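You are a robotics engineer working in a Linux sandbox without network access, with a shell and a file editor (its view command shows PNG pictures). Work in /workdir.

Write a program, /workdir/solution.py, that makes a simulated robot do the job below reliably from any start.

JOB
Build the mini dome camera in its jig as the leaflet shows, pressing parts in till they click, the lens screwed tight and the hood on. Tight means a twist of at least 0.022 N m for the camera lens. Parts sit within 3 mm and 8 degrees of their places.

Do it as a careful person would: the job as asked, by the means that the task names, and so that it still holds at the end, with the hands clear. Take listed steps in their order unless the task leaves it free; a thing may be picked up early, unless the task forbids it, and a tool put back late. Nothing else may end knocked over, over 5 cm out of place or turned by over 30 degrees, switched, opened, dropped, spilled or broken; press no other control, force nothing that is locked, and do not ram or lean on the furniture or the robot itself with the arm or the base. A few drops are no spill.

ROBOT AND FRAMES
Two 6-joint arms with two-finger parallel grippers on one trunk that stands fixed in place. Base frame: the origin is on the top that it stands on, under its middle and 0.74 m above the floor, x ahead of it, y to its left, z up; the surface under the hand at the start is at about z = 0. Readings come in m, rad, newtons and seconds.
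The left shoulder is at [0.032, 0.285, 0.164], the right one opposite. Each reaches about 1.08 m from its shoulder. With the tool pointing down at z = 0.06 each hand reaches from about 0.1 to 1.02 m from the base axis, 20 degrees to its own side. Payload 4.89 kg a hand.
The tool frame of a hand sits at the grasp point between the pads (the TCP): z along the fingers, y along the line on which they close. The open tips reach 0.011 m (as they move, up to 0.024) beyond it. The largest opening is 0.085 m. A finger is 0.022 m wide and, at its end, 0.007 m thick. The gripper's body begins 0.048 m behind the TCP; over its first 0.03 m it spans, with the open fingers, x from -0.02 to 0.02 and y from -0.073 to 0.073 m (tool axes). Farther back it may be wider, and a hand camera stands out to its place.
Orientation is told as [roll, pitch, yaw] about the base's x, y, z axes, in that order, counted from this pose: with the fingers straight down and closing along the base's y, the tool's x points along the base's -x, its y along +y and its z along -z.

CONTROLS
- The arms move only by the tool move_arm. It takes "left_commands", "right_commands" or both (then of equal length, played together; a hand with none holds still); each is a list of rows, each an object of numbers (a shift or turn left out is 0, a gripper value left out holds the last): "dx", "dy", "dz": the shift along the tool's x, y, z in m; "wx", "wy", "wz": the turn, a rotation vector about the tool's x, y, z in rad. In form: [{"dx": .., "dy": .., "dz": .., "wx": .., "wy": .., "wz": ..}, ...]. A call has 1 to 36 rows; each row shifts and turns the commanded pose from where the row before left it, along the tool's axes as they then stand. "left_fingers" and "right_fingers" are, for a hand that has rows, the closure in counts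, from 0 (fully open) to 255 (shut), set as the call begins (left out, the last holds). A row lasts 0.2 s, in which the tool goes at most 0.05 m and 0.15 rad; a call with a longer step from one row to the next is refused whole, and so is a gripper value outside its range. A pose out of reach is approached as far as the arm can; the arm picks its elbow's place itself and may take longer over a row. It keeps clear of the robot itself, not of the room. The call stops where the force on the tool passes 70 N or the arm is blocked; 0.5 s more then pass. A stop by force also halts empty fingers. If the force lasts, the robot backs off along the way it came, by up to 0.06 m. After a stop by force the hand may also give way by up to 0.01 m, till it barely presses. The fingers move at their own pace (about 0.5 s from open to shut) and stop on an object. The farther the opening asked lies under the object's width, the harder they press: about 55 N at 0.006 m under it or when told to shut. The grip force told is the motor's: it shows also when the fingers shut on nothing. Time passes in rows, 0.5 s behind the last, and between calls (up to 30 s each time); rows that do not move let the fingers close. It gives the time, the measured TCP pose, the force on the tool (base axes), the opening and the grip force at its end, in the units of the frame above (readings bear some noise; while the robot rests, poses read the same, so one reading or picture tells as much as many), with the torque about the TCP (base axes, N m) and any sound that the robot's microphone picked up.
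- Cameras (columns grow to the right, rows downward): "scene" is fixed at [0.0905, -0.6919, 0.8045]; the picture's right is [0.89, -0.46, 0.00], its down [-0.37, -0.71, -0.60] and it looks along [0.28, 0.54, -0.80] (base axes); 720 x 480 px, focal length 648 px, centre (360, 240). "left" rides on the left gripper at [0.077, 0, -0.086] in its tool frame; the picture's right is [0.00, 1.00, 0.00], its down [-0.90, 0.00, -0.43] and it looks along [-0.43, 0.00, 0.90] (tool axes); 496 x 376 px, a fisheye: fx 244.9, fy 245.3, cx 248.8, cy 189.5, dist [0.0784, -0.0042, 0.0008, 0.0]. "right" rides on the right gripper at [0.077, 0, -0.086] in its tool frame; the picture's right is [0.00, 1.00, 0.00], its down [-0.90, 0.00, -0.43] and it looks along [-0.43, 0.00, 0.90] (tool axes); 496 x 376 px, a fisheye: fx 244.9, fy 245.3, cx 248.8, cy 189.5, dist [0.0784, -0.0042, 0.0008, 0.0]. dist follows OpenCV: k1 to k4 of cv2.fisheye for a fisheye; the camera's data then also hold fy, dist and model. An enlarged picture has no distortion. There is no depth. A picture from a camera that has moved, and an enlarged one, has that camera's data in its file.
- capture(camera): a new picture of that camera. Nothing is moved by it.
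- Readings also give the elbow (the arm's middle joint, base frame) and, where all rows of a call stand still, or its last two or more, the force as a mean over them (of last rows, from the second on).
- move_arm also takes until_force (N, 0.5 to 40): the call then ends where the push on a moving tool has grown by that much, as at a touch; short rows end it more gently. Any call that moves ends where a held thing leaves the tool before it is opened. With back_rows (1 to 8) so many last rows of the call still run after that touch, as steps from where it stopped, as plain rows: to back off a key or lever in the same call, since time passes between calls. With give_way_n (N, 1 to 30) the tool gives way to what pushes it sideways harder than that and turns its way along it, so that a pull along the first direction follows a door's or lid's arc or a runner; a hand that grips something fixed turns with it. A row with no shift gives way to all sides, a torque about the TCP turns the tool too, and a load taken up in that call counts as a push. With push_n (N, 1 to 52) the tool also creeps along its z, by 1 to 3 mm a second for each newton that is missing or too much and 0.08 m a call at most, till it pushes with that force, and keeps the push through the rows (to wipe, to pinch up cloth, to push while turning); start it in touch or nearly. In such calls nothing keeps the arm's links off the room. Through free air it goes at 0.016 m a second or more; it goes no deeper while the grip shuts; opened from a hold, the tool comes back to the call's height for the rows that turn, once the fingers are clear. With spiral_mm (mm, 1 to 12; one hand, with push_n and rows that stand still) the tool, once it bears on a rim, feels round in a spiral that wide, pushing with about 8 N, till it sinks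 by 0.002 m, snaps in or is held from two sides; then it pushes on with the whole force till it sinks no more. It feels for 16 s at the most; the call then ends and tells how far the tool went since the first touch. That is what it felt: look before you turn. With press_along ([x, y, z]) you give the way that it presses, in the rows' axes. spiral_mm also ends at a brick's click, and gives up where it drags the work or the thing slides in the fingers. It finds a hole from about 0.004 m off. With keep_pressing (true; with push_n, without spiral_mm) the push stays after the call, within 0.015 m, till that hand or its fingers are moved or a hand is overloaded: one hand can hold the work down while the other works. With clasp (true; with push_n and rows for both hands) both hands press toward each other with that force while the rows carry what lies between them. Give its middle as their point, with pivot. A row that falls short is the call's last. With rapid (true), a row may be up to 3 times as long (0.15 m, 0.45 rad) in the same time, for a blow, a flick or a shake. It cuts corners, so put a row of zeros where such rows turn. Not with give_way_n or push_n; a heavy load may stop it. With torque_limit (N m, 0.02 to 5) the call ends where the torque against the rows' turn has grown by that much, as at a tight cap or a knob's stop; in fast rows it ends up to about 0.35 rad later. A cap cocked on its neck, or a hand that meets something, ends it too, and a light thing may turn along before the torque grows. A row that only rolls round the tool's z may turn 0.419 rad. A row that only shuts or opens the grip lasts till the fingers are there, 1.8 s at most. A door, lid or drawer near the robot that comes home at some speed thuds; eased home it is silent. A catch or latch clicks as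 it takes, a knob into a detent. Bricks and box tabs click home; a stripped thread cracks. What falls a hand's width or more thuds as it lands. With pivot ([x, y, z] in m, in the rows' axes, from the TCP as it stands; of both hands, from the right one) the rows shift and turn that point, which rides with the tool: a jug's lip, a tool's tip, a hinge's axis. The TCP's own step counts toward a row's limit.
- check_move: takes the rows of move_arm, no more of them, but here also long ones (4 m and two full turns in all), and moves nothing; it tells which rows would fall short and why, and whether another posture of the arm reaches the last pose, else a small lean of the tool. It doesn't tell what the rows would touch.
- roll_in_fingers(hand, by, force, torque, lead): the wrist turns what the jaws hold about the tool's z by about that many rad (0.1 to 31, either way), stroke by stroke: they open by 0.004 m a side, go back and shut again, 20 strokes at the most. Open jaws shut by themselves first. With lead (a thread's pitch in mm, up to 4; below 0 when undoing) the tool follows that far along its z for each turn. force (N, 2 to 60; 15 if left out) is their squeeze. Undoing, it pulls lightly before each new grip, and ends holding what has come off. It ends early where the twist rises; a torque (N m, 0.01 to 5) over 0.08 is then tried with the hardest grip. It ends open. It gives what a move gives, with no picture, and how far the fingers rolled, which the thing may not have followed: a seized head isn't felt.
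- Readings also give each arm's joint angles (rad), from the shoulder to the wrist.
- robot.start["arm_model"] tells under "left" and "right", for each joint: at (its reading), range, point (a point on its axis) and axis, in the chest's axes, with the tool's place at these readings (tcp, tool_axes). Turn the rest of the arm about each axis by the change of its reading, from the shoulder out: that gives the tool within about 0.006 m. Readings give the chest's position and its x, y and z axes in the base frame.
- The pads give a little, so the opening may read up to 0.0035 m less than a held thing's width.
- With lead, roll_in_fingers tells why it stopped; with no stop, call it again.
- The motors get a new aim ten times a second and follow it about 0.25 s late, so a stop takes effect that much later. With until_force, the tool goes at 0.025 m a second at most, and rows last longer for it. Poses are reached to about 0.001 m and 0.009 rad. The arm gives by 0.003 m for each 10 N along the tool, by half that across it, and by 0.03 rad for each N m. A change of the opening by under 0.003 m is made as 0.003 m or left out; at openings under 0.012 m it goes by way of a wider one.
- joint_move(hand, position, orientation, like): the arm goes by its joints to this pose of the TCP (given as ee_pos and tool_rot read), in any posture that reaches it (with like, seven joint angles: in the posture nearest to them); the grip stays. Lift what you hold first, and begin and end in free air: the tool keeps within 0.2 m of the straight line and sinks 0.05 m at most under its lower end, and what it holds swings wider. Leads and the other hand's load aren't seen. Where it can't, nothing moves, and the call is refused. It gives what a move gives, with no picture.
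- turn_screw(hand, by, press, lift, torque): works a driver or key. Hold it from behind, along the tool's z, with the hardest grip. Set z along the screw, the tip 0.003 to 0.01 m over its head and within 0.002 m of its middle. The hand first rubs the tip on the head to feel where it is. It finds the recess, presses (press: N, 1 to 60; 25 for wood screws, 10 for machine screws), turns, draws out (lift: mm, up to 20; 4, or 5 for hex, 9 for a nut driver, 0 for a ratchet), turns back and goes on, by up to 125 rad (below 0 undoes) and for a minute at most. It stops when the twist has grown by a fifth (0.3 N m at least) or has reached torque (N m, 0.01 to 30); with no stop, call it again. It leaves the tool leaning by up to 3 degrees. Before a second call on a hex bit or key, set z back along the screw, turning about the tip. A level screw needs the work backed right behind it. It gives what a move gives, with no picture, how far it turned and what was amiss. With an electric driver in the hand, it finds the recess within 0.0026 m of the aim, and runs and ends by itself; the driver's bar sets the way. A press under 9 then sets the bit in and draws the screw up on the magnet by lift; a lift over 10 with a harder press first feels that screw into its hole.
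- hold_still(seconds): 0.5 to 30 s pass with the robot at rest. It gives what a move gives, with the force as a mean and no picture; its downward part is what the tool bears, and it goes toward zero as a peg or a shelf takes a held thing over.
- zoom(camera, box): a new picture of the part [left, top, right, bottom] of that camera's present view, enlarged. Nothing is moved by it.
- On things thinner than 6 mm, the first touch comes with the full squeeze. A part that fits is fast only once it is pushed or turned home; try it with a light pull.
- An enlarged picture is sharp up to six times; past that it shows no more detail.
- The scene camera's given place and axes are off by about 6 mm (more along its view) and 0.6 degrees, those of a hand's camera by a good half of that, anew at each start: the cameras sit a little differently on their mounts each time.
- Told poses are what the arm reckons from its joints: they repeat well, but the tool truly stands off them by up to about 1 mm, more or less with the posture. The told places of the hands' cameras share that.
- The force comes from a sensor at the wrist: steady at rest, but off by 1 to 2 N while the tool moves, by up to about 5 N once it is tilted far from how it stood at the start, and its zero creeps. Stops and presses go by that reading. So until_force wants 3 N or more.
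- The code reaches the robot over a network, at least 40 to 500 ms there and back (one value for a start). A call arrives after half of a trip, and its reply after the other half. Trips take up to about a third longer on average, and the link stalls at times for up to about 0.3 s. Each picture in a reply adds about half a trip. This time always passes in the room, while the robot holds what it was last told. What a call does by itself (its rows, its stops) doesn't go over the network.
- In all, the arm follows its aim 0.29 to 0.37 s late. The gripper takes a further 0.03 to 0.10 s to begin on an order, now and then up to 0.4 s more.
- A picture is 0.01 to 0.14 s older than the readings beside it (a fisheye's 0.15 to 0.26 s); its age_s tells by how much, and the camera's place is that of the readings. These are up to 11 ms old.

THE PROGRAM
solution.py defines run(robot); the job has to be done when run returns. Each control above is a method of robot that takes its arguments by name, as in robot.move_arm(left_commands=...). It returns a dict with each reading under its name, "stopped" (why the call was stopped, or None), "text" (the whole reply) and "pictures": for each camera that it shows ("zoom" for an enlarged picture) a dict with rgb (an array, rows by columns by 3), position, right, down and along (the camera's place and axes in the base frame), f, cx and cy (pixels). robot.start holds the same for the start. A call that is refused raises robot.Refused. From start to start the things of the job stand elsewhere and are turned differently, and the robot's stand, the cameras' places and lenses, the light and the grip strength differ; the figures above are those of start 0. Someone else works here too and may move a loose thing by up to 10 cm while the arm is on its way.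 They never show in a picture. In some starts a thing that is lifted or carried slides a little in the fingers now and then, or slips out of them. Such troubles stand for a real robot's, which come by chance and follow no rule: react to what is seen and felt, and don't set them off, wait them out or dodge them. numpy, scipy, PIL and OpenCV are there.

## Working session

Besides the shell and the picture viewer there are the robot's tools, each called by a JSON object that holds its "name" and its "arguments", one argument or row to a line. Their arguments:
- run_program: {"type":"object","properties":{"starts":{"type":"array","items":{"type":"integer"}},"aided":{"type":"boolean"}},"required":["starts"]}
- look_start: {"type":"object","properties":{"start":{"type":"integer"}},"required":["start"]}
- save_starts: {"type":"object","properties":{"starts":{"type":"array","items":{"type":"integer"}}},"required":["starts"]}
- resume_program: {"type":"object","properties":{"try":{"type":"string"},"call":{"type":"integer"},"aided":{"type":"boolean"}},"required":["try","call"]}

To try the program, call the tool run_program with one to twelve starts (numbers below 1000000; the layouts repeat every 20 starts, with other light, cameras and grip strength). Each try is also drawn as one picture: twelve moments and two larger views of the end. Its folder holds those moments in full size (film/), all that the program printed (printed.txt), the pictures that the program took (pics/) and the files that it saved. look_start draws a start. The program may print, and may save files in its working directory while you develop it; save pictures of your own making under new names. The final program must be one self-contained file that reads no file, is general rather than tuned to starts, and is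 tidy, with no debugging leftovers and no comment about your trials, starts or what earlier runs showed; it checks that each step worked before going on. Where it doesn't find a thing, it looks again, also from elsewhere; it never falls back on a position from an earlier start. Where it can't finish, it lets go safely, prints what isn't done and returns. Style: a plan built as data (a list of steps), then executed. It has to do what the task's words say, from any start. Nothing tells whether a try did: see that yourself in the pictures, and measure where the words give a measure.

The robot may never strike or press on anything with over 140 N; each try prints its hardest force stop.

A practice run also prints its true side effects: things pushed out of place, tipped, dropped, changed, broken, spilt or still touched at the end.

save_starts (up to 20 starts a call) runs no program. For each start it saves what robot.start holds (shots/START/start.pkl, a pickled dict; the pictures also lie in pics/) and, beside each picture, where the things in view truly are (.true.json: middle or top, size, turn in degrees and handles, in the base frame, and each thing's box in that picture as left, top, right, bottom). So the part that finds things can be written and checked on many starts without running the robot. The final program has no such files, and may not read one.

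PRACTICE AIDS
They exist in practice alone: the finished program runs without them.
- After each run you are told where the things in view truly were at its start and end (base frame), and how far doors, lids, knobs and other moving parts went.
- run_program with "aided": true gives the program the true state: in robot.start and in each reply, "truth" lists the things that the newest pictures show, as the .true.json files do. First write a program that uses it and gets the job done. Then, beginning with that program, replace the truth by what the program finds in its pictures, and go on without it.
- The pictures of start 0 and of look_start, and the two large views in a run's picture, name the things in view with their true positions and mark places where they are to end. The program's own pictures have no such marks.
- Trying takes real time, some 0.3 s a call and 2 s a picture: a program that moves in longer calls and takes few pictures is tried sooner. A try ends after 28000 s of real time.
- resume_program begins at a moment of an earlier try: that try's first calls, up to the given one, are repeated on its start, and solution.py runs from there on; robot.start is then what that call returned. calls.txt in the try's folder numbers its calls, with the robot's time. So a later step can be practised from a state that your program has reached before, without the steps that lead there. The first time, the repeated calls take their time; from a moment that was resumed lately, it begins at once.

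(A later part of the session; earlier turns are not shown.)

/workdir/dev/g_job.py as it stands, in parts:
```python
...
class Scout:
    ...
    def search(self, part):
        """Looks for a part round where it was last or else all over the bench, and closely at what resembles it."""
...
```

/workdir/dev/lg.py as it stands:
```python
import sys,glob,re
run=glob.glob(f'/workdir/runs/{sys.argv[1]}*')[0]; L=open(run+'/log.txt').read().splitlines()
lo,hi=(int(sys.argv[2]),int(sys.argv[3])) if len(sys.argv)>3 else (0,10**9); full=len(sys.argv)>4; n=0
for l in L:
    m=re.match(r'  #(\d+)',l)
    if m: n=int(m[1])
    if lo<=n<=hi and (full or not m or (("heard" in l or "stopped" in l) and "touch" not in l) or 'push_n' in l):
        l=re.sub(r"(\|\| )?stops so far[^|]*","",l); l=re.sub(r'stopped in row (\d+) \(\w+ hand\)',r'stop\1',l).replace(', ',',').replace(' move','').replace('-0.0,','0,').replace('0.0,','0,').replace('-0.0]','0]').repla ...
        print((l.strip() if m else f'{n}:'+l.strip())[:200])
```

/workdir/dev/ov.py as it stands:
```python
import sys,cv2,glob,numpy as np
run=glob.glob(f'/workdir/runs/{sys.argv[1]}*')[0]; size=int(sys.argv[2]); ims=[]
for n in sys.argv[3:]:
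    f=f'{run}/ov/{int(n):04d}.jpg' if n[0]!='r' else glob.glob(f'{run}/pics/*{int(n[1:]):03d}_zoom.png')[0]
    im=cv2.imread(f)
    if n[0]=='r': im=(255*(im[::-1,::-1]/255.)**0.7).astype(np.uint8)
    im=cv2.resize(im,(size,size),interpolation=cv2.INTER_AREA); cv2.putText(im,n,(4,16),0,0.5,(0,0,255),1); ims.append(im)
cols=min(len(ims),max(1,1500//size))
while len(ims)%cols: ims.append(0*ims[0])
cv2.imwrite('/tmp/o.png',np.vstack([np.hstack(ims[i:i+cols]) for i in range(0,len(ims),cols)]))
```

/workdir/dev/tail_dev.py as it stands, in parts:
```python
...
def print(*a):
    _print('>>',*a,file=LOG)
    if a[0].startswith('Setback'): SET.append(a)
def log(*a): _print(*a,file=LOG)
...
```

```bash
cd /workdir; grep -v -E "look (left|right)" runs/029_start232/log.txt | cut -c1-200 | head -90
```

```text
SET_UP
  #1 4s move r 14  p[499.4, -359.8, 599.6] F[0.0, 0.0, -0.7] Tz0.01 w85.3 g0 
  #2 8s move l 15 fingers=0 p[419.7, 358.5, 359.7] F[0.0, -0.5, 0.1] Tz0.0 w85.3 g0 
  #5 12s move l 10 fingers=0 p[420.0, 150.6, 360.4] F[-0.3, 0.1, -0.1] Tz0.01 w85.3 g0 
  #8 17s move l 14  p[498.5, 360.2, 599.4] F[-0.4, -0.1, 0.1] Tz0.0 w85.3 g0 
  #9 20s move r 12 fingers=0 p[420.0, -479.5, 360.8] F[0.0, 0.7, 0.5] Tz0.02 w85.3 g0 
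  #12 24s move r 10 fingers=0 p[421.0, -269.7, 360.0] F[-0.3, -0.6, 0.5] Tz0.01 w85.3 g0 
  #15 28s move r 10 fingers=0 p[419.2, -60.8, 359.8] F[-0.7, -0.1, 0.0] Tz0.01 w85.3 g0 
  #18 34s move r 11  p[242.6, -173.7, 298.3] F[0.1, 0.6, -0.1] Tz0.01 w85.3 g0 
  #20 39s move r 19  p[242.0, -173.1, 124.5] F[-0.1, 0.6, 0.2] Tz0.03 w85.3 g0 
  #22 45s move r 19  p[242.7, -172.9, 123.9] F[-0.3, 0.5, -0.3] Tz0.02 w85.3 g0 
  #24 50s move r 19  p[242.0, -173.3, 126.0] F[0.0, 0.0, -0.1] Tz0.01 w85.3 g0 
   mount [3.8, 4.0, -0.1] [0.1, -0.2, -0.1] base [244.6, -170.0, 8.0] [0.0, 0.0, 0.3] 0.8
  #26 57s move r 22  p[497.0, -359.9, 601.0] F[0.0, 0.5, -0.7] Tz0.01 w85.3 g0 
  #27 63s move l 23  p[244.7, -170.1, 298.9] F[-0.2, 0.2, 0.3] Tz0.0 w85.3 g0 
  #29 68s move l 19  p[244.6, -170.1, 125.2] F[-0.1, -0.3, 0.3] Tz0.01 w85.3 g0 
  #31 73s move l 19  p[244.5, -170.1, 125.3] F[-0.3, 0.0, 0.1] Tz0.0 w85.3 g0 
  #33 79s move l 19  p[244.3, -170.2, 125.1] F[-0.1, 0.0, 0.2] Tz0.01 w85.3 g0 
   mount [1.1, -1.3, -1.4] [-0.3, -0.3, -0.2] base [244.2, -169.4, 8.0] [0.0, 0.0, 0.1] 0.84
   missing []
INSERT sealing ring
IDENTIFY sealing ring
  #35 113s move l 14 fingers=0 p[349.3, 135.6, 132.7] F[0.2, 0.1, 0.4] Tz-0.01 w85.3 g0 
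  #37 118s move l 19 fingers=0 p[388.9, 135.9, 131.9] F[-0.3, -0.6, -0.2] Tz0.03 w85.3 g0 
   fit sealing ring ([369.2, 115.4, 17.7], [0.0, -0.0, 1.0]) 0.86 truth ([370.0, 115.0, 18.0], -90.0, 0)
TAKE sealing ring right w5 c0.0 tilt0
  #39 125s move l 20  p[499.2, 361.0, 599.5] F[-0.1, -0.2, -0.2] Tz0.01 w85.3 g0 
  #40 131s move r 23 fingers=213 p[374.2, 69.5, 125.8] F[0.0, -0.4, 0.4] Tz0.02 w14.4 g0 
   take match sealing ring [0.6, -0.2, 0.0] [0.0, -0.0, 0.1] 0.85
  #42 137s move r 21 until_force=8 p[374.4, 67.9, 52.5] F[-0.1, 0.2, 0.0] Tz0.02 w14.4 g0 
  #43 140s move r 9 until_force=8 p[373.4, 67.1, 51.0] F[-0.1, 0.2, 0.1] Tz0.02 w14.4 g0 
  #44 142s move r 9 until_force=8 p[374.6, 68.2, 51.6] F[-0.4, -0.1, 0.5] Tz0.01 w14.4 g0 
  #45 145s move r 9 until_force=8 p[373.4, 67.8, 51.9] F[0.0, 0.6, -0.6] Tz0.01 w14.4 g0 
  #46 147s move r 6 until_force=6 p[373.7, 68.0, 39.8] F[-0.5, 0.3, 0.3] Tz0.02 w14.4 g0 
  #47 149s move r 3 fingers=251 p[373.7, 68.1, 39.9] F[-0.2, -0.1, 0.3] Tz0.02 w4.4 g41 
  #48 151s move r 7  p[373.8, 68.1, 80.2] F[-0.1, 0.4, -0.5] Tz0.0 w4.4 g41 
  #49 156s move r 16  p[246.2, -217.6, 62.3] F[-0.6, 0.5, 0.5] Tz0.02 w4.4 g42 
   check_hold refine sealing ring [-0.6, 0.1, 0.5] [0.4, 0.7, 0.0] 0.46
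   check_hold match sealing ring [-0.4, 0.1, -1.8] [0.6, 0.3, -0.0] 0.69
   check_base [0.2, -0.4, -0.0] [-0.0, 0.0, -0.2]
  #52 159s move r 3  p[243.8, -217.9, 58.0] F[-0.3, 0.4, 0.5] Tz0.02 w4.4 g41 
  #53 160s move r 5 until_force=4 p[243.3, -216.6, 50.3] F[-0.3, 0.5, 1.1] Tz0.02 w4.4 g42 || stopped in row 5 (right hand): touch
  #54 162s move r 4  p[243.1, -216.9, 59.8] F[-0.4, 0.6, -0.5] Tz0.01 w4.4 g41 
   check_hold refine sealing ring [-0.3, 0.0, 0.1] [-0.1, -0.1, 0.0] 0.73
   check_hold match sealing ring [-0.4, 0.0, 0.2] [-0.2, -0.0, 0.0] 0.74
   check_base [0.3, -0.2, -0.0] [-0.0, 0.0, -0.0]
  #57 165s move r 3  p[243.7, -217.8, 57.8] F[0.0, 0.5, 0.2] Tz0.02 w4.4 g41 
  #58 167s move r 4 until_force=4 p[243.8, -217.8, 51.1] F[-0.4, 0.5, 0.5] Tz0.02 w4.4 g41 
  #59 170s move r 9 until_force=8 p[243.6, -217.4, 50.1] F[-0.7, -0.2, 3.4] Tz0.01 w4.4 g42 
  #60 172s move r 9 until_force=8 p[243.9, -217.5, 50.1] F[-0.8, 0.4, 3.8] Tz0.02 w4.4 g41 
  #61 175s move r 9 until_force=8 p[243.2, -217.4, 50.1] F[0.2, 0.0, 2.8] Tz0.02 w4.4 g42 
  #62 177s move r 3 until_force=4 p[243.6, -217.9, 50.1] F[-0.3, 0.3, 0.7] Tz0.02 w4.4 g41 || stopped in row 2 (right hand): touch
  #63 178s move r 4  p[243.4, -217.9, 59.7] F[0.0, 0.5, -0.5] Tz0.0 w4.4 g41 
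   check_hold refine sealing ring [0.1, 0.1, -0.1] [-0.1, 0.0, -0.0] 0.75
   check_hold match sealing ring [0.1, 0.2, 0.0] [-0.2, -0.0, -0.0] 0.75
   check_base [-0.2, 0.1, -0.0] [-0.0, 0.0, 0.1]
  #66 181s move r 3  p[243.3, -217.9, 58.6] F[-0.3, 0.4, -0.5] Tz0.02 w4.4 g41 
  #67 183s move r 5 until_force=4 p[244.4, -217.4, 50.5] F[-0.6, -0.4, -0.2] Tz0.03 w4.4 g41 
  #68 186s move r 9 until_force=8 p[243.6, -217.8, 50.2] F[-0.3, 0.4, 0.3] Tz0.01 w4.4 g41 
  #69 189s move r 9 until_force=8 p[243.5, -218.1, 50.2] F[0.0, 0.0, -0.1] Tz0.02 w4.4 g41 
  #70 192s move r 9 until_force=8 p[243.9, -217.5, 50.2] F[-0.4, 0.0, -0.3] Tz0.01 w4.4 g42 
  #71 193s move r 3 until_force=4 p[243.9, -217.5, 50.2] F[-0.4, -0.3, -0.1] Tz0.01 w4.4 g42 || stopped in row 2 (right hand): touch
  #72 195s move r 4  p[243.9, -217.4, 60.4] F[0.0, 0.3, -1.0] Tz0.02 w4.4 g41 
>> Setback: the sealing ring doesn't go into its seat.
CHECKPOINT sealing ring 72
SET_DOWN
  #73 199s move r 17  p[236.4, 68.7, 46.2] F[-0.4, 0.4, 0.0] Tz0.02 w4.4 g42 
  #74 201s move r 7 until_force=4 p[236.6, 68.5, 32.7] F[-0.6, 0.0, 0.7] Tz0.04 w4.4 g41 || stopped in row 6 (right hand): touch
  #75 203s move r 3 fingers=213 p[236.3, 68.6, 32.8] F[-2.3, 1.6, 0.4] Tz0.03 w13.6 g0 
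  #76 205s move r 4  p[236.7, 68.0, 96.5] F[0.2, 0.4, -0.5] Tz0.0 w14.0 g0 
INSERT sealing ring
IDENTIFY sealing ring
  #77 211s move r 25  p[500.1, -358.1, 600.5] F[-0.2, 0.7, -0.3] Tz0.01 w14.0 g0 
  #78 216s move l 22 fingers=0 p[193.4, 131.6, 124.3] F[0.2, 0.3, 0.2] Tz-0.02 w85.3 g0 
  #80 222s move l 19 fingers=0 p[234.5, 130.6, 123.7] F[0.2, -0.2, 0.2] Tz0.02 w85.3 g0 
   fit sealing ring ([214.0, 111.9, 9.5], [0.0, 0.0, 1.0]) 0.91 truth ([215.0, 111.0, 10.0], -67.0, 0)
>> Setback: no grip on the sealing ring is free.
CHECKPOINT sealing ring 81
INSERT sealing ring
IDENTIFY sealing ring
  #82 228s move l 19 fingers=0 p[193.2, 132.2, 120.7] F[0.3, 0.4, 0.4] Tz-0.03 w85.3 g0 
  #84 233s move l 19 fingers=0 p[234.6, 132.0, 120.6] F[-0.4, -0.4, 0.2] Tz0.02 w85.3 g0 
   fit sealing ring ([214.1, 111.9, 9.9], [0.0, -0.0, 1.0]) 0.91 truth ([215.0, 111.0, 10.0], -67.0, 0)
>> Setback: no grip on the sealing ring is free.
CHECKPOINT sealing ring 85
INSERT sealing ring
IDENTIFY sealing ring
  #86 239s move l 19 fingers=0 p[194.0, 132.1, 120.9] F[0.4, 0.0, 0.3] Tz-0.02 w85.3 g0 
  #88 245s move l 19 fingers=0 p[234.3, 131.5, 121.1] F[-0.3, -0.3, 0.4] Tz0.04 w85.3 g0 
   fit sealing ring ([214.0, 111.9, 9.4], [-0.0, 0.0, 1.0]) 0.91 truth ([215.0, 111.0, 10.0], -67.0, 0)
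```

```bash
cd /workdir; python3 dev/lg.py 029_start218 70 162 f | grep -v look | cut -c1-170; grep -E "#157|#125" runs/029_start218/log.txt | cut -c90-600
```

```text
#70 180s r 9 until_force=8 p[318.4,56.3,55.5] F[0.3,-0.3,0.3] Tz0.0 w19.6 g0
#71 182s r 9 until_force=8 p[318.1,57.4,55.5] F[0.1,-0.2,-0.1] Tz0.01 w19.6 g0
#72 184s r 6 until_force=6 p[318.6,54.9,44.0] F[0,-0.2,0.6] Tz0.01 w19.6 g0
#73 186s r 3 fingers=229 p[318.6,54.9,44.0] F[0,-0.4,0.8] Tz0.02 w12.1 g21
#74 188s r 7  p[318.7,55.3,83.8] F[0,-0.3,-0.2] Tz-0.02 w12.1 g20
#75 190s r 3 fingers=240 p[318.7,55.2,83.6] F[0.2,0.1,-0.2] Tz-0.03 w12.1 g33
#76 195s r 22  p[278.3,-119.8,81.1] F[0.4,-0.3,-0.1] Tz0.01 w12.1 g33
77:check_hold refine circuit board [-0.1,0.1,-0.4] [-0.6,-0.4,0.3] 0.76
77:check_hold match circuit board [-0.1,0.1,-0.3] [-1.0,-0.5,0.3] 0.77
78:check_base [0.6,-0.2,0] [0,0,-3.1]
#79 198s r 3  p[278.0,-121.9,79.0] F[-0.2,0.2,-0.1] Tz0.0 w12.1 g33
#80 200s r 6 until_force=4 p[278.4,-121.3,67.2] F[0.2,-0.3,0.2] Tz0.01 w12.1 g33
#81 202s r 9 until_force=8 p[278.0,-121.8,66.2] F[-0.1,-0.3,0.2] Tz0.0 w12.1 g32
#82 204s r 6 until_force=4 p[278.3,-121.6,54.3] F[0.1,-0.1,0.3] Tz0.01 w12.1 g33 || stop6: touch
#83 206s r 3  p[278.5,-121.9,53.1] F[-0.4,-0.1,2.6] Tz0.01 w12.1 g33
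#84 207s r 3  p[278.6,-121.8,53.0] F[-0.5,-0.2,3.7] Tz0.02 w12.1 g32
#85 209s r 3  p[278.6,-121.8,53.0] F[-0.7,-0.4,6.3] Tz0.03 w12.1 g33
#86 210s r 3  p[278.6,-121.8,53.0] F[-0.4,-0.3,3.9] Tz0.03 w12.1 g33
#87 212s r 3 fingers=195 p[278.8,-121.6,52.0] F[0,0.1,0.2] Tz0.0 w20.0 g0
#88 214s r 4  p[278.0,-121.2,116.4] F[-0.1,0.1,-0.2] Tz-0.02 w20.0 g0
88:CLICK circuit board
#89 217s r 11 fingers=189 p[244.5,-120.5,94.3] F[0,0.2,0.2] Tz-0.01 w22.9 g0
#90 220s r 13 until_force=6 p[245.9,-119.7,53.1] F[0.4,-0.2,0.3] Tz0.0 w22.9 g0
#91 223s r 9 until_force=8 p[245.3,-119.9,54.3] F[-0.2,0,0.3] Tz0.0 w22.9 g0
#92 224s r 4 until_force=4 p[245.2,-119.9,50.9] F[0.5,0.5,2.0] Tz0.01 w19.1 g0 || stop3: touch
#93 226s r 3  p[245.2,-119.9,50.8] F[-0.5,-0.7,6.3] Tz0.02 w19.1 g0
#94 227s r 3  p[245.3,-119.8,50.7] F[-1.5,-1.2,9.2] Tz0.05 w19.1 g0
#95 229s r 3  p[245.5,-119.7,50.5] F[-2.4,-2.1,15.0] Tz0.06 w19.1 g0
#96 230s r 3  p[245.6,-119.7,50.4] F[-2.2,-0.6,20.6] Tz0.02 w19.1 g1
#97 232s r 3  p[245.7,-119.6,50.4] F[-2.5,-1.1,23.3] Tz0.02 w19.1 g1
#98 233s r 3  p[245.5,-119.3,50.2] F[-1.8,-2.8,29.0] Tz0.03 w19.6 g4
#99 235s r 3  p[245.7,-119.4,50.2] F[-2.7,0.2,31.8] Tz0.03 w19.6 g2
#100 236s r 3  p[245.6,-119.2,50.1] F[-1.7,-1.5,37.2] Tz0.02 w20.0 g5
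#101 238s r 3  p[245.6,-119.1,50] F[-2.0,-2.4,40.2] Tz0.03 w20.0 g5
#102 239s r 3  p[245.6,-119.1,50] F[-1.7,-0.7,45.4] Tz0.01 w20.5 g6
#103 241s r 3  p[245.7,-119.0,49.9] F[-2.6,-1.4,51.1] Tz0.02 w20.5 g7
#104 242s r 3  p[245.7,-119.0,49.8] F[-3.2,-1.8,54.0] Tz0.01 w20.9 g8
#105 244s r 3  p[245.7,-118.9,49.8] F[-3.7,-2.2,56.8] Tz0.01 w20.9 g9
#106 245s r 3  p[245.0,-119.9,50.7] F[6.5,3.4,13.3] Tz-0.02 w19.1 g1
#107 247s r 3  p[244.0,-120.4,50.6] F[2.9,1.4,5.5] Tz-0.01 w19.1 g0
#108 248s r 3  p[243.9,-120.7,50.7] F[1.4,1.6,2.9] Tz-0.02 w19.1 g0
#109 249s r 3  p[243.7,-121.6,86.5] F[-0.1,-0.3,0] Tz0.0 w22.0 g0 || stop3: the held thing left the tool
109:INSPECT circuit board
#110 252s r 8 fingers=0 p[226.0,-99.7,141.5] F[0.1,-0.6,0.5] Tz0.03 w85.1 g0
#112 255s r 12 fingers=0 p[265.6,-140.4,140] F[0,0,-0.1] Tz-0.03 w85.1 g0
113:inspect refine circuit board [0.1,0.2,1.6] [-1.9,2.1,-0.6] 0.71
113:inspect match circuit board [0.1,0.1,1.7] [-2.0,2.4,-0.5] 0.73
113:>> Setback: the circuit board hasn't clicked.
113:CHECKPOINT circuit board 113
113:CLICK circuit board
#114 260s r 10 fingers=189 p[244.9,-120.4,94.2] F[-0.1,-0.2,0.3] Tz0.01 w22.0 g0
#115 263s r 13 until_force=6 p[245.4,-119.5,54.9] F[0,-0.2,0.4] Tz0.0 w22.0 g0
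#116 266s r 9 until_force=8 p[245.7,-120.3,53.7] F[0.3,-0.3,0] Tz0.03 w22.0 g0
#117 268s r 9 until_force=8 p[245.7,-120,54.1] F[0.3,-0.3,0.2] Tz0.01 w22.0 g0
#118 271s r 9 until_force=8 p[245.3,-120.1,54.0] F[0,-0.4,0.2] Tz0.01 w22.0 g0
#119 272s r 4 until_force=4 p[244.9,-120.1,50.7] F[0.3,-0.1,2.2] Tz0.02 w22.0 g0 || stop3: touch
#120 274s r 3  p[245.0,-120.1,50.5] F[-0.5,-0.9,5.9] Tz0.03 w22.0 g0
#121 275s r 3  p[245.0,-120,50.5] F[-1.4,-1.4,9.2] Tz0.05 w22.0 g0
#122 277s r 3  p[245.1,-120,50.4] F[-1.0,-0.2,14.6] Tz0.02 w22.4 g1
#123 278s r 3  p[245.2,-120.1,50.3] F[-1.8,-0.3,17.5] Tz0.01 w22.4 g1
#124 280s r 3  p[245.2,-119.8,50.3] F[-2.6,-1.5,23.5] Tz0.03 w22.4 g1
#125 282s r 3  p[245.0,-119.5,50.7] F[0,0,3.3] Tz-0.01 w19.1 g0 | stop3: the force on the tool passed its limit at 98 N (the readings are from after the stop)
#126 283s r 3  p[244.9,-119.5,50.7] F[-0.7,-0.6,6.4] Tz0.0 w19.1 g0
#127 284s r 3  p[245.0,-119.4,50.5] F[-2.0,-1.7,12.3] Tz0.03 w19.1 g0
#128 286s r 3  p[245.1,-119.4,50.5] F[-1.3,0.4,14.7] Tz-0.01 w19.1 g0
#129 288s r 3  p[245.2,-119.3,50.3] F[-2.4,-0.9,21.0] Tz0.03 w19.1 g1
#130 289s r 3  p[245.3,-119.2,50.1] F[-3.3,-1.1,26.3] Tz0.01 w19.6 g1
#131 290s r 3  p[245.4,-119.1,50] F[-4.0,-1.6,29.6] Tz0.01 w19.6 g2
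#132 292s r 3  p[245.3,-119.0,49.9] F[-1.3,-1.6,34.4] Tz-0.02 w20.0 g4
#133 293s r 3  p[245.3,-118.8,49.9] F[-1.5,-2.2,37.6] Tz0.01 w20.5 g5
#134 295s r 3  p[245.3,-118.7,49.8] F[-2.6,-3.2,43.2] Tz-0.01 w20.5 g7
#135 296s r 3  p[245.2,-118.7,49.7] F[-2.5,-1.6,48.3] Tz-0.01 w20.9 g7
#136 298s r 3  p[244.5,-119.7,50.5] F[3.4,1.8,10.8] Tz-0.02 w19.1 g0
#137 299s r 3  p[244.3,-119.6,50.6] F[3.0,0.3,5.7] Tz0.01 w19.1 g0
#138 301s r 3  p[244.4,-119.9,50.7] F[1.6,1.5,3.1] Tz-0.03 w19.1 g0
#139 302s r 3  p[243.9,-120.6,86.9] F[0.1,-0.3,0.2] Tz-0.01 w22.0 g0 | stop3: the held thing left the tool
139:INSPECT circuit board
#140 305s r 8 fingers=0 p[225.1,-99.5,141.2] F[0.5,-0.6,0.5] Tz0.0 w85.1 g0
#142 308s r 12 fingers=0 p[265.8,-141.1,140.1] F[-0.1,0.4,0] Tz-0.03 w85.1 g0
143:inspect refine circuit board [-0.3,0.4,1.7] [-1.9,2.1,-1.2] 0.71
143:inspect match circuit board [-0.3,0.4,1.7] [-2.1,2.4,-1.2] 0.72
143:>> Setback: the circuit board hasn't clicked.
143:CHECKPOINT circuit board 143
143:CLICK circuit board
#144 312s r 10 fingers=189 p[245.6,-120,94.5] F[-0.4,-0.1,0.5] Tz0.02 w21.6 g0
#145 316s r 13 until_force=6 p[246.0,-119.9,53.8] F[0,-0.4,0.4] Tz-0.02 w21.6 g0
#146 318s r 9 until_force=8 p[244.6,-120.2,53.3] F[0,0.1,0] Tz-0.02 w21.6 g0
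#147 321s r 9 until_force=8 p[245.3,-120.2,54.1] F[0.1,-0.1,0.1] Tz-0.03 w21.6 g0
#148 322s r 4 until_force=4 p[245.1,-120.3,51.0] F[0.4,0.3,1.2] Tz-0.01 w21.6 g0 | stop3: touch
#149 324s r 3  p[245.0,-120.3,50.8] F[-0.5,-0.9,6.2] Tz0.0 w21.6 g0
#150 326s r 3  p[245.1,-120.3,50.7] F[-1.2,-1.6,9.4] Tz0.03 w21.6 g0
#151 327s r 3  p[245.2,-120.1,50.5] F[-2.4,-2.5,15.3] Tz0.04 w22.0 g1
#152 328s r 3  p[245.2,-120.1,50.5] F[-1.8,-0.7,17.8] Tz0.0 w22.0 g1
#153 330s r 3  p[245.3,-119.9,50.4] F[-2.5,-1.3,23.3] Tz0.02 w22.0 g2
#154 332s r 3  p[245.3,-119.8,50.2] F[-3.6,-2.3,29.2] Tz0.01 w22.4 g3
#155 333s r 3  p[245.1,-119.8,50.1] F[-0.8,-2.0,31.7] Tz0.01 w22.9 g5
#156 334s r 3  p[245.3,-119.8,50] F[-3.5,-1.6,37.5] Tz0.01 w22.9 g5
#157 336s r 3  p[243.9,-120.6,47.7] F[-2.9,-1.8,15.0] Tz-0.01 w22.4 g2 || heard: snap | | stop3: the force on the tool passed its limit at 230 N (the readings are from af
#158 337s r 3  p[245.2,-119.7,53.7] F[-0.2,-0.4,0.3] Tz0.0 w22.0 g0
#159 339s r 3  p[244.7,-120.2,108.1] F[-0.1,-0.3,0.3] Tz-0.03 w22.0 g0
159:TRUE circuit board ([245.0,-120,29.0],-92.0,0) base ([252.0,-120,24.0],-92.0,0)
159:>> The circuit board is in.
159:CHECKPOINT microphone 159
159:INSERT microphone
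159:IDENTIFY microphone
#160 344s r 21  p[499.3,-360.4,599.1] F[-0.2,0,0] Tz-0.02 w22.0 g0
#161 349s l 20 fingers=0 p[266.8,174.3,123.2] F[0.4,-0.8,-0.3] Tz0.04 w84.7 g0
o far: 1, the hardest at 98 N | stopped in row 3 (right hand): the force on the tool passed its limit at 98 N (the readings are from after the stop)
d: snap | stops so far: 2, the hardest at 230 N | stopped in row 3 (right hand): the force on the tool passed its limit at 230 N (the readings are from after the stop)
```

```bash
cd /workdir; python3 dev/ov.py 029_start232 420 50 51 55 56 64 65
```

```text
(no output)
```

View /tmp/o.png

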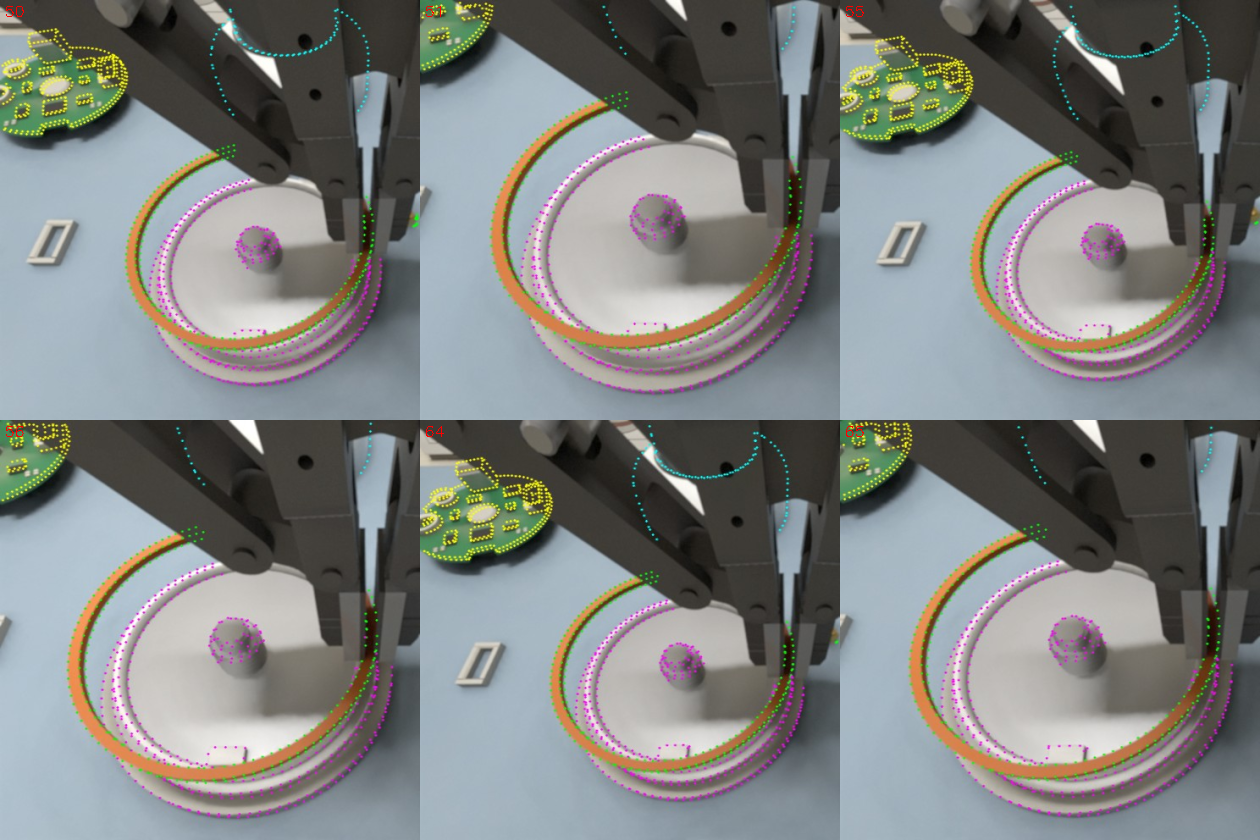

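```bash
cd /workdir; python3 dev/lg.py 029_start217 60 200 | grep -v look | cut -c1-150 | head -60; grep -n heard runs/029_start217/log.txt | cut -c1-170 | head
```

```text
60:inspect refine sealing ring [0.3,0.2,0.7] [0.1,0.1,0.2] 0.83
60:inspect match sealing ring [0.2,0.3,0.3] [0.9,0.6,0.1] 0.79
60:TRUE sealing ring ([295.0,-69.0,20],-97.0,0) base ([302.0,-70,24.0],-90,0)
60:>> The sealing ring is in.
60:CHECKPOINT circuit board 60
60:INSERT circuit board
60:IDENTIFY circuit board
64:fit circuit board ([420.5,80.3,24.8],[0,0,1.0]) 0.67 truth ([420,80,25.0],-70,0)
64:TAKE circuit board right w16 c0.5 tilt7
67:take match circuit board [-0.2,-0.3,0] [0,0,0.4] 0.79
75:check_hold refine circuit board [-0.5,-0.2,-0.3] [0.2,0.1,-0.6] 0.79
75:check_hold match circuit board [-0.5,-0.2,-0.5] [0.3,0.4,-0.7] 0.79
76:check_base [0.1,-1.0,0] [0,0,0]
87:CLICK circuit board
#99 240s r 3  p[295.4,-70.5,47.3] F[-3.9,-2.8,33.4] Tz-0.01 w21.2 g2 || heard: snap
103:TRUE circuit board ([296.0,-70,29.0],-88.0,0) base ([303.0,-70,24.0],-90,0)
103:>> The circuit board is in.
103:CHECKPOINT microphone 103
103:INSERT microphone
103:IDENTIFY microphone
108:fit microphone ([325.0,222.4,12.0],[-0.98,-0.2,-0.01]) 0.77 truth ([325.0,222.0,12.0],101.0,90)
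108:TAKE microphone left w8 c0.9 tilt0
110:take match microphone [0.1,-0.1,0] [0,0,-0.2] 0.78
117:>> Setback: the fingers didn't get round the microphone.
117:CHECKPOINT microphone 117
117:INSERT microphone
117:IDENTIFY microphone
121:fit microphone ([317.5,216.7,12.0],[-0.98,-0.19,0]) 0.05 truth ([319.0,282.0,12.0],100,90)
121:SEARCH microphone
125:IDENTIFY microphone
129:fit microphone ([319.4,282.3,12.0],[-0.98,-0.18,-0.01]) 0.77 truth ([319.0,282.0,12.0],100,90)
129:TAKE microphone left w8 c0.9 tilt0
131:take match microphone [-0.2,0.2,0] [0,0,-0.2] 0.8
138:HAND_OVER left w8 c0.9 tilt45 right w8 c0.0 tilt45
141:check_hold refine microphone [0.1,0.5,0.3] [0,0.3,0.1] 0.7
141:check_hold match microphone [-0.2,0.5,0.7] [0,0.4,0.1] 0.7
142:hand_over refine microphone [0.4,0,0.4] [-0.6,0.2,0.2] 0.66
154:check_hold refine microphone [-0.1,-0.1,0] [0.1,0.3,0] 0.62
154:check_hold match microphone [-0.2,-0.1,0.2] [0.4,-0.8,0] 0.64
155:check_base [0.6,0.1,0] [0,0,2.4]
#163 404s r 3  p[318.3,-45.9,55.9] F[-1.9,-1.4,6.2] Tz0.01 w7.6 g18 || heard: snap
169:CLICK microphone
193:INSPECT microphone
197:inspect refine microphone [-0.6,-0.2,-0.2] [-0.4,0.2,-0.1] 0.7
197:inspect match microphone [-0.7,-0.5,-0.1] [-3.2,-1.2,-0.6] 0.73
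197:>> Setback: the microphone hasn't clicked.
197:CHECKPOINT microphone 197
197:CLICK microphone
126:  #99 240s move r 3  p[295.4, -70.5, 47.3] F[-3.9, -2.8, 33.4] Tz-0.01 w21.2 g2 || heard: snap
213:  #161 401s move r 5 until_force=4 p[318.2, -46.1, 57.1] F[-0.3, -0.2, 1.8] Tz0.01 w7.6 g18 || heard: pop | stopped in row 4 (right hand): touch
215:  #163 404s move r 3  p[318.3, -45.9, 55.9] F[-1.9, -1.4, 6.2] Tz0.01 w7.6 g18 || heard: snap
```

```bash
cd /workdir; cat > dev/ck.py <<'E'
import sys,glob,re
rows={}
for run in sorted(sum([glob.glob(f'/workdir/runs/{a}*') for a in sys.argv[1:]],[])):
    cur=None
    for l in open(run+'/log.txt'):
        if l.startswith('CLICK'): cur=[]; rows.setdefault(l[6:].strip(),[]).append((run[-3:],cur))
        elif not l.startswith('  '): cur=None
        elif cur is not None:
            m=re.search(r'p\[(.*?)\] F\[(.*?)\].* w([\d.]+)',l)
            if m: cur.append((float(m[1].split(',')[2]),float(m[2].split(',')[2]),'until_force=4' in l,'snap' in l,'pop' in l,float(m[3])))
for k,v in rows.items():
    out=[]
    for run,c in v:
        i=[j for j,x in enumerate(c) if x[2]]
        if not i: continue
        c=c[i[0]:-1]; s=[j for j,x in enumerate(c) if x[3]]; j=s[0] if s else max(range(len(c)),key=lambda j:c[j][1])
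        at=[x for x in c[:j+1] if x[1]>9]
        out.append(f"{run}: {c[0][0]}>{at[0][0] if at else '-'}>{c[j-1][0]}@{c[j-1][1]:.0f}>{c[j][0]}@{c[j][1]:.0f}{'' if s else ' NO'}")
    print(k,len(v),' | '.join(out))
E
python3 dev/ck.py 028 029
```

```text
circuit board 12 200: 49.4>49.1>48.7@31>47.8@37 | 212: 49.3>49.1>48.9@21>47.7@27 | 216: 48.5>48.2>47.9@26>46.9@30 | 221: 49.4>49.2>48.8@36>47.8@39 | 222: 49.2>48.9>48.7@24>47.5@24 | 210: 49.2>48.8>48.8@15>47.7@16 | 211: 49.3>48.9>48.3@23>47.5@26 | 217: 48.8>48.6>48.4@29>47.3@33 | 218: 50.9>50.7>49.8@54>49.8@57 NO | 218: 50.7>50.5>49.8@43>49.7@48 NO | 218: 51.0>50.7>50.0@38>47.7@15 | 236: 50.5>50.1>49.4@55>47.6@1
microphone 16 216: 60.1>->60.1@-0>57.4@0 NO | 217: 61.8>61.5>60.7@53>60.7@56 NO | 217: 61.7>61.5>60.8@53>60.8@56 NO | 217: 61.7>61.4>60.7@54>60.8@56 NO | 217: 61.7>61.4>60.7@53>60.6@56 NO | 217: 61.6>61.3>60.9@53>60.9@56 NO | 217: 61.8>61.5>61.0@53>61.0@56 NO | 217: 61.5>61.2>60.8@54>60.8@56 NO
speaker 8 
power module 8 
pan ring 8 200: 65.3>65.1>64.9@21>64.1@26 | 216: 64.7>64.5>64.3@23>63.3@24 | 221: 65.3>65.2>64.9@33>64.0@36 | 222: 65.3>65.2>64.8@34>63.7@39 | 210: 65.4>65.3>64.8@29>64.0@29 | 211: 65.2>65.1>64.9@20>64.1@21 | 218: 65.7>65.5>65.2@19>64.1@21 | 236: 65.1>64.9>64.7@24>63.9@27
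eyeball 7 200: 94.3>94.2>93.8@30>92.8@37 | 222: 94.2>94.0>93.7@30>93.0@36 | 210: 94.2>94.0>93.9@22>93.1@25 | 211: 94.1>94.0>93.8@20>92.9@20 | 218: 94.5>94.3>94.1@23>93.1@26
image sensor 7 
lamp ring 7 
lens 7 
liner 7 
hood 7 
```

```bash
cd /workdir; python3 dev/lg.py 029_start217 76 103 f | grep -v look | cut -c1-150;  python3 dev/lg.py 029_start217 155 193 f | grep -v look | cut -c1-150; grep -h -o "heard: [a-z, ]*" runs/02[2-9]*/log.txt | sort | uniq -c; grep -A12 "INSERT circuit" runs/029_start236/log.txt | grep -c . ; grep -h -B2 "check_base" runs/029*/log.txt runs/028*/log.txt | grep -A2 "match circuit board" | grep check_base
```

```text
76:check_base [0.1,-1.0,0] [0,0,0]
#77 196s r 3  p[325.5,-69.9,79.9] F[0.3,-0.5,0.5] Tz0.01 w15.9 g36
#78 199s r 6 until_force=4 p[326.5,-70.3,67.6] F[-0.4,-0.5,0.3] Tz0.01 w15.9 g35
#79 201s r 9 until_force=8 p[326.0,-70.7,67.2] F[0,-0.4,0.6] Tz0.0 w15.9 g36
#80 204s r 9 until_force=8 p[325.6,-70.2,66.6] F[0.3,-0.4,0.2] Tz0.0 w15.9 g36
#81 207s r 9 until_force=8 p[325.8,-69.8,67.1] F[0.1,-0.4,0] Tz0.0 w15.9 g36
#82 209s r 7 until_force=4 p[326.7,-70.1,54.1] F[-0.4,-0.3,1.3] Tz0.02 w15.9 g36 || stop6: touch
#83 210s r 3  p[326.7,-70,54.0] F[-0.4,-0.6,2.9] Tz0.01 w15.9 g36
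#84 212s r 3  p[326.7,-69.9,53.9] F[-0.7,-0.8,5.6] Tz0.02 w15.9 g36
#85 213s r 3  p[326.7,-69.9,54.0] F[-0.4,-0.6,3.4] Tz0.02 w15.9 g36
#86 215s r 3 fingers=184 p[326.9,-70.1,53.0] F[0.1,-0.2,-0.1] Tz0.0 w24.0 g0
#87 217s r 4  p[318.6,-70.2,116.4] F[-0.2,-0.3,0] Tz0.0 w24.0 g0
87:CLICK circuit board
#88 220s r 11 fingers=189 p[295.2,-70.2,94.2] F[-0.1,0.2,0.4] Tz0.01 w20.8 g0
#89 223s r 13 until_force=6 p[295.1,-70.2,54.5] F[-0.6,-0.4,0.2] Tz0.0 w20.8 g0
#90 226s r 9 until_force=8 p[295.0,-70.1,54.3] F[-0.2,0.3,-0.1] Tz0.0 w20.8 g0
#91 228s r 4 until_force=4 p[295.4,-69.9,48.8] F[0.3,-0.2,1.0] Tz0.01 w20.8 g0 || stop4: touch
#92 229s r 3  p[295.5,-69.8,48.7] F[-0.5,-1.1,5.6] Tz0.01 w20.8 g0
#93 231s r 3  p[295.6,-69.9,48.7] F[-1.0,-1.9,8.8] Tz0.01 w20.8 g0
#94 232s r 3  p[295.8,-70.1,48.6] F[-1.4,-0.7,13.6] Tz0.02 w20.8 g0
#95 234s r 3  p[295.7,-70,48.5] F[-0.8,-2.0,19.0] Tz0.02 w21.2 g1
#96 235s r 3  p[295.9,-70.1,48.4] F[-3.0,-2.0,21.8] Tz0.0 w21.2 g2
#97 237s r 3  p[295.7,-69.9,48.3] F[-2.6,-3.2,27.1] Tz0.01 w21.2 g2
#98 238s r 3  p[295.8,-70.4,48.4] F[-3.4,-1.2,29.2] Tz0.01 w21.6 g3
#99 240s r 3  p[295.4,-70.5,47.3] F[-3.9,-2.8,33.4] Tz-0.01 w21.2 g2 || heard: snap
#100 241s r 3  p[295.2,-70.4,47.6] F[2.4,2.4,7.7] Tz0.0 w20.8 g0
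#101 243s r 3  p[294.5,-70.8,47.7] F[-0.4,1.4,5.3] Tz0.02 w20.8 g0
#102 244s r 3  p[294.5,-71.1,47.7] F[0.3,1.5,3.1] Tz0.03 w20.8 g0
#103 246s r 3  p[293.8,-71.4,101.6] F[-0.2,0.1,-0.6] Tz-0.02 w20.8 g0
103:TRUE circuit board ([296.0,-70,29.0],-88.0,0) base ([303.0,-70,24.0],-90,0)
103:>> The circuit board is in.
103:CHECKPOINT microphone 103
103:INSERT microphone
103:IDENTIFY microphone
155:check_base [0.6,0.1,0] [0,0,2.4]
#156 390s r 3  p[318.8,-45.9,71.4] F[-0.5,-0.7,0.5] Tz0.01 w7.6 g18
#157 392s r 5 until_force=4 p[317.9,-46.0,61.9] F[-1.1,-0.5,-0.1] Tz0.01 w7.6 g18
#158 394s r 9 until_force=8 p[318.4,-45.9,62.3] F[-0.4,-0.5,-0.2] Tz0.01 w7.6 g18
#159 397s r 9 until_force=8 p[317.8,-46.5,62.0] F[0,-0.3,0] Tz0.01 w7.6 g18
#160 400s r 9 until_force=8 p[318.3,-46.2,62.7] F[-0.5,-0.5,0] Tz-0.01 w7.6 g18
#161 401s r 5 until_force=4 p[318.2,-46.1,57.1] F[-0.3,-0.2,1.8] Tz0.01 w7.6 g18 || heard: pop | stop4: touch
#162 403s r 3  p[318.4,-46.0,56.9] F[-0.7,-0.6,5.8] Tz0.01 w7.6 g18
#163 404s r 3  p[318.3,-45.9,55.9] F[-1.9,-1.4,6.2] Tz0.01 w7.6 g18 || heard: snap
#164 406s r 3  p[318.4,-45.6,55.2] F[-2.2,-1.3,9.1] Tz0.02 w7.6 g18
#165 407s r 3  p[318.2,-45.8,53.5] F[-1.7,-0.8,9.6] Tz0.01 w7.6 g18
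#166 409s r 3  p[318.3,-45.8,52.1] F[-1.4,-0.5,9.0] Tz0.01 w7.6 g18
#167 410s r 3  p[318.2,-46.1,52.1] F[-0.3,0.2,2.5] Tz0.0 w7.6 g18
#168 412s r 3 fingers=207 p[318.2,-46.1,50.8] F[0.1,-0.2,0.3] Tz0.02 w15.9 g0
#169 414s r 4  p[317.4,-46.6,115.0] F[-0.3,0.2,-0.5] Tz-0.02 w15.9 g0
169:CLICK microphone
#170 417s r 10 fingers=255 p[318.5,-46.0,107.6] F[-0.8,0.3,0.3] Tz0.02 w0.0 g48
#171 420s r 13 until_force=6 p[318.8,-45.6,66.6] F[-0.2,-0.4,-0.1] Tz0.02 w0.0 g47
#172 423s r 9 until_force=8 p[317.7,-45.9,67.4] F[-0.7,-0.6,-0.4] Tz0.0 w0.0 g47
#173 425s r 9 until_force=8 p[318.2,-46.2,66.9] F[-0.4,-0.5,-0.1] Tz0.01 w0.0 g47
#174 428s r 9 until_force=8 p[318.2,-45.8,67.5] F[0.2,-0.7,0.1] Tz0.0 w0.0 g47
#175 430s r 4 until_force=4 p[318.4,-45.8,61.8] F[-0.9,0.2,0.8] Tz0.02 w0.0 g49 || stop4: touch
#176 431s r 3  p[318.5,-45.7,61.6] F[-1.6,-0.5,5.8] Tz0.03 w0.0 g49
#177 433s r 3  p[318.6,-45.7,61.6] F[-2.2,-1.1,8.7] Tz0.03 w0.0 g49
#178 434s r 3  p[318.5,-45.4,61.5] F[-0.7,-4.1,13.9] Tz0.03 w0.0 g49
#179 436s r 3  p[318.6,-45.5,61.4] F[-0.9,-1.8,18.5] Tz0.02 w0.0 g48
#180 437s r 3  p[318.8,-45.5,61.3] F[-3.1,-1.3,21.6] Tz0.02 w0.0 g49
#181 439s r 3  p[318.9,-45.1,61.0] F[-2.6,-3.1,26.5] Tz0.02 w0.0 g49
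#182 440s r 3  p[318.8,-45.3,61.0] F[-1.6,-1.2,28.6] Tz0.02 w0.0 g48
#183 442s r 3  p[318.8,-45.2,60.9] F[-2.5,-1.6,33.6] Tz0.02 w0.0 g50
#184 443s r 3  p[318.9,-45.2,60.8] F[-3.4,-2.6,39.1] Tz0.02 w0.0 g49
#185 445s r 3  p[318.9,-45.1,60.8] F[-4.1,-3.0,41.7] Tz0.03 w0.0 g49
#186 446s r 3  p[318.7,-45.1,60.8] F[-1.6,-2.9,46.4] Tz0.02 w0.0 g49
#187 448s r 3  p[318.7,-45.1,60.7] F[-2.1,-3.8,51.6] Tz0.02 w0.0 g49
#188 449s r 3  p[318.6,-45.2,60.7] F[-1.6,-2.5,53.4] Tz0.02 w0.0 g49
#189 451s r 3  p[318.6,-45.2,60.7] F[-2.1,-2.8,56.1] Tz0.04 w0.0 g49
#190 452s r 3  p[317.7,-46.0,61.2] F[5.1,3.0,17.6] Tz0.02 w0.0 g49
#191 454s r 3  p[316.9,-46.7,61.5] F[1.5,0,7.5] Tz0.01 w0.0 g49
#192 455s r 3  p[316.1,-46.8,61.5] F[1.2,0.7,2.7] Tz0.0 w0.0 g49
#193 457s r 3  p[315.1,-48.0,115.3] F[-0.4,-0.4,-0.4] Tz-0.01 w0.0 g48
193:INSPECT microphone
      4 heard: pop
      4 heard: pop 
     66 heard: snap
     22 heard: snap 
      2 heard: thud 
13
   check_base [0.3, -0.1, 0.0] [0.0, 0.0, 0.1]
   check_base [1.1, -0.7, 0.0] [0.0, 0.0, 0.1]
   check_base [0.1, -1.0, 0.0] [-0.0, 0.0, -0.0]
   check_base [0.6, -0.2, -0.0] [0.0, 0.0, -3.1]
   check_base [0.6, 0.3, 0.0] [0.0, 0.0, -6.8]
   check_base refine base [0.1, 0.4, 0.0] [0.0, -0.0, -0.2] 0.36
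   check_base refine base [0.2, 0.3, -0.0] [-0.0, -0.0, -0.1] 0.32
   check_base refine base [0.4, -0.3, 0.0] [0.0, -0.0, -0.0] 0.34
   check_base refine base [0.7, -0.3, -0.0] [-0.0, -0.0, 0.0] 0.56
   check_base refine base [0.2, -0.6, 0.0] [0.0, 0.0, 0.2] 0.55
```

```bash
cd /workdir; for r in runs/02[6789]*; do echo -n "${r: -7} "; awk '/^CLICK circuit/{f=1;next} /^[A-Z>]/{f=0} f' $r/log.txt | grep -o " w[0-9.]*" | tr -d 'w\n' | cut -c1-130; echo; done; grep -h "inspect refine" runs/02[89]*/log.txt | grep -v microphone | cut -c19- | sort | cut -c1-80; python3 dev/lg.py 029_start210 36 110 | grep -v look | cut -c1-130 | head -40
```

```text
tart201  22.8 22.8 22.8 22.8 22.8 22.8 22.8 22.8 22.8 22.8 22.8 19.7 25.7

tart203  22.8 22.8 22.8 19.6 19.6 20.1 26.0

tart205  20.7 20.7 20.7 20.7 20.7 20.7 20.7 20.7 21.1 21.5 25.7 21.8 21.8 21.8 21.8 22.2 25.7

_start0 
tart200  23.7 23.7 23.7 23.7 23.7 20.8 20.8 20.8 20.8 20.8 21.1 21.1 21.1 20.8 20.3 20.8

tart212  23.7 23.7 23.7 23.7 23.7 20.9 20.9 20.9 20.9 20.9 20.9 20.9 20.9 20.9

tart216  23.6 23.6 23.6 23.6 23.6 23.6 22.0 22.0 22.0 22.4 22.4 22.8 22.0 22.0 22.0

tart221  23.2 23.2 23.2 23.2 19.1 19.1 19.1 19.1 19.1 19.7 19.7 19.7 20.0 19.1 22.0 22.0

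tart222  23.1 23.1 23.1 22.1 22.1 22.1 22.1 22.4 22.4 22.1 22.1 22.1

tart210  23.5 23.5 23.5 23.5 23.5 19.7 22.8 22.8 22.8 22.4 22.1 22.1 22.1

tart211  22.9 22.9 22.9 22.9 22.9 22.0 22.0 22.0 22.0 22.4 22.4 22.4 22.0 22.0 22.0

tart217  20.8 20.8 20.8 20.8 20.8 20.8 20.8 21.2 21.2 21.2 21.6 21.2 20.8 20.8 20.8 20.8

tart218  22.9 22.9 22.9 19.1 19.1 19.1 19.1 19.1 19.1 19.6 19.6 20.0 20.0 20.5 20.5 20.9 20.9 19.1 19.1 19.1 22.0 22.0 22.0 22.0 22.0 22.0

tart232 
tart236  23.5 23.5 23.5 19.5 19.5 19.5 20.0 20.0 20.5 20.5 20.5 20.8 21.3 20.8 21.5 21.5 21.5 22.0 22.5 22.5

circuit board [-0.3, 0.4, 1.7] [-1.9, 2.1, -1.2] 0.71
circuit board [0.1, 0.2, 1.6] [-1.9, 2.1, -0.6] 0.71
lamp ring [-0.1, -0.7, 0.7] [-0.1, -0.1, 0.1] 0.76
lamp ring [-0.1, 0.3, 0.2] [-0.0, 0.1, -0.3] 0.79
lamp ring [-0.2, -0.5, 0.7] [-0.3, 0.1, 0.0] 0.78
lamp ring [-0.5, 1.1, 0.8] [-0.1, -0.1, 1.5] 0.72
lamp ring [0.2, -0.0, 0.4] [0.0, 0.0, -0.2] 0.71
lamp ring [0.2, 0.7, 0.7] [-0.2, -0.0, -0.1] 0.77
lamp ring [0.3, 0.1, 0.8] [-0.2, -0.3, 0.3] 0.76
lens [-0.0, -0.1, 1.5] [-0.1, 0.2, 0.2] 0.59
lens [-0.1, -0.1, 0.9] [-0.1, 0.2, -0.1] 0.68
lens [-0.2, 0.0, 1.2] [-0.0, 0.0, 0.1] 0.7
lens [0.0, 0.1, 1.0] [-0.0, 0.0, 0.2] 0.7
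lens [0.2, -0.2, 1.0] [0.1, -0.1, 0.5] 0.68
lens [0.2, 0.2, 0.9] [-0.1, 0.1, -0.8] 0.74
lens [0.3, 0.0, 1.3] [-0.0, -0.1, 1.4] 0.6
liner [-0.0, 0.1, 0.2] [-0.2, 0.2, 2.4] 0.73
liner [-0.0, 0.1, 0.4] [-0.3, 0.2, -2.0] 0.78
liner [-0.1, -0.2, 0.3] [-0.2, 0.1, 0.6] 0.72
liner [-0.8, -0.6, -0.1] [-0.2, 0.2, -2.4] 0.7
liner [-0.8, 0.1, 0.7] [-0.4, 0.4, -0.4] 0.69
liner [0.0, 0.4, 0.2] [-0.2, 0.3, -2.0] 0.71
liner [0.3, -0.4, 0.2] [-0.3, 0.3, 1.3] 0.7
sealing ring [-0.1, 0.1, 0.3] [-0.1, -0.1, 1.5] 0.79
sealing ring [-0.3, -0.3, 0.4] [0.0, -0.0, 0.2] 0.85
sealing ring [-0.6, -0.4, -0.2] [-0.2, -0.3, 0.9] 0.77
sealing ring [0.1, -0.8, 0.1] [-0.1, 0.2, 0.9] 0.75
sealing ring [0.1, 0.1, -0.4] [0.0, 0.1, 0.8] 0.66
sealing ring [0.1, 0.1, 0.5] [-0.3, 0.1, 1.5] 0.77
sealing ring [0.2, -0.6, 0.1] [0.1, -0.1, 1.1] 0.74
sealing ring [0.3, -0.2, -0.0] [-0.2, -0.1, 1.0] 0.81
sealing ring [0.3, 0.2, 0.7] [0.1, 0.1, 0.2] 0.83
sealing ring [0.6, -1.0, 0.2] [0.1, -0.1, 0.5] 0.7
38:fit sealing ring ([370.1,165.4,17.6],[0,0,1.0]) 0.86 truth ([370,165.0,18.0],-90,0)
38:TAKE sealing ring right w5 c0.0 tilt0
41:take match sealing ring [-0.5,0.3,0] [0,0,0.2] 0.92
#47 149s r 16  p[339.2,39.9,134.0] F[0.2,0.3,0.8] Tz0.02 w0.0 g37 || stop5: the held thing left the tool
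47:>> Setback: the sealing ring slipped out of the fingers.
47:CHECKPOINT sealing ring 47
47:INSERT sealing ring
47:SEARCH sealing ring
52:IDENTIFY sealing ring
56:fit sealing ring ([371.8,158.0,17.9],[0,0,1.0]) 0.86 truth ([372.0,158.0,18.0],-89.0,0)
56:TAKE sealing ring right w5 c0.0 tilt0
59:take match sealing ring [-0.3,0,0] [0,0,0.2] 0.91
68:check_hold refine sealing ring [-0.4,0.2,-0.2] [0,0.1,0] 0.84
68:check_hold match sealing ring [-0.2,0,-0.2] [0.1,1.4,0] 0.66
69:check_base [0,0.1,0] [0,0,0]
77:INSPECT sealing ring
81:inspect refine sealing ring [-0.1,0.1,0.3] [-0.1,-0.1,1.5] 0.79
81:inspect match sealing ring [-0.1,0,-0.2] [-0.9,0.5,1.6] 0.75
81:TRUE sealing ring ([245.0,-120,20],-96.0,0) base ([252.0,-120,24.0],-90,0)
81:>> The sealing ring is in.
81:CHECKPOINT circuit board 81
81:INSERT circuit board
81:IDENTIFY circuit board
86:fit circuit board ([370.3,30.5,24.8],[0,0,1.0]) 0.66 truth ([370,30,25.0],-70,0)
86:TAKE circuit board right w16 c0.5 tilt7
89:take match circuit board [0.3,0.4,0] [0,0,0.4] 0.75
99:check_hold refine circuit board [-0.1,0.1,0.1] [0.1,0.3,-0.1] 0.74
99:check_hold match circuit board [-0.1,0.1,0.1] [0.1,0.6,-0.1] 0.74
100:check_base [0.3,-0.1,0] [0,0,0.1]
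110:CLICK circuit boardawk: fatal: cannot open file `runs/027_start0/log.txt' for reading: No such file or directory
```

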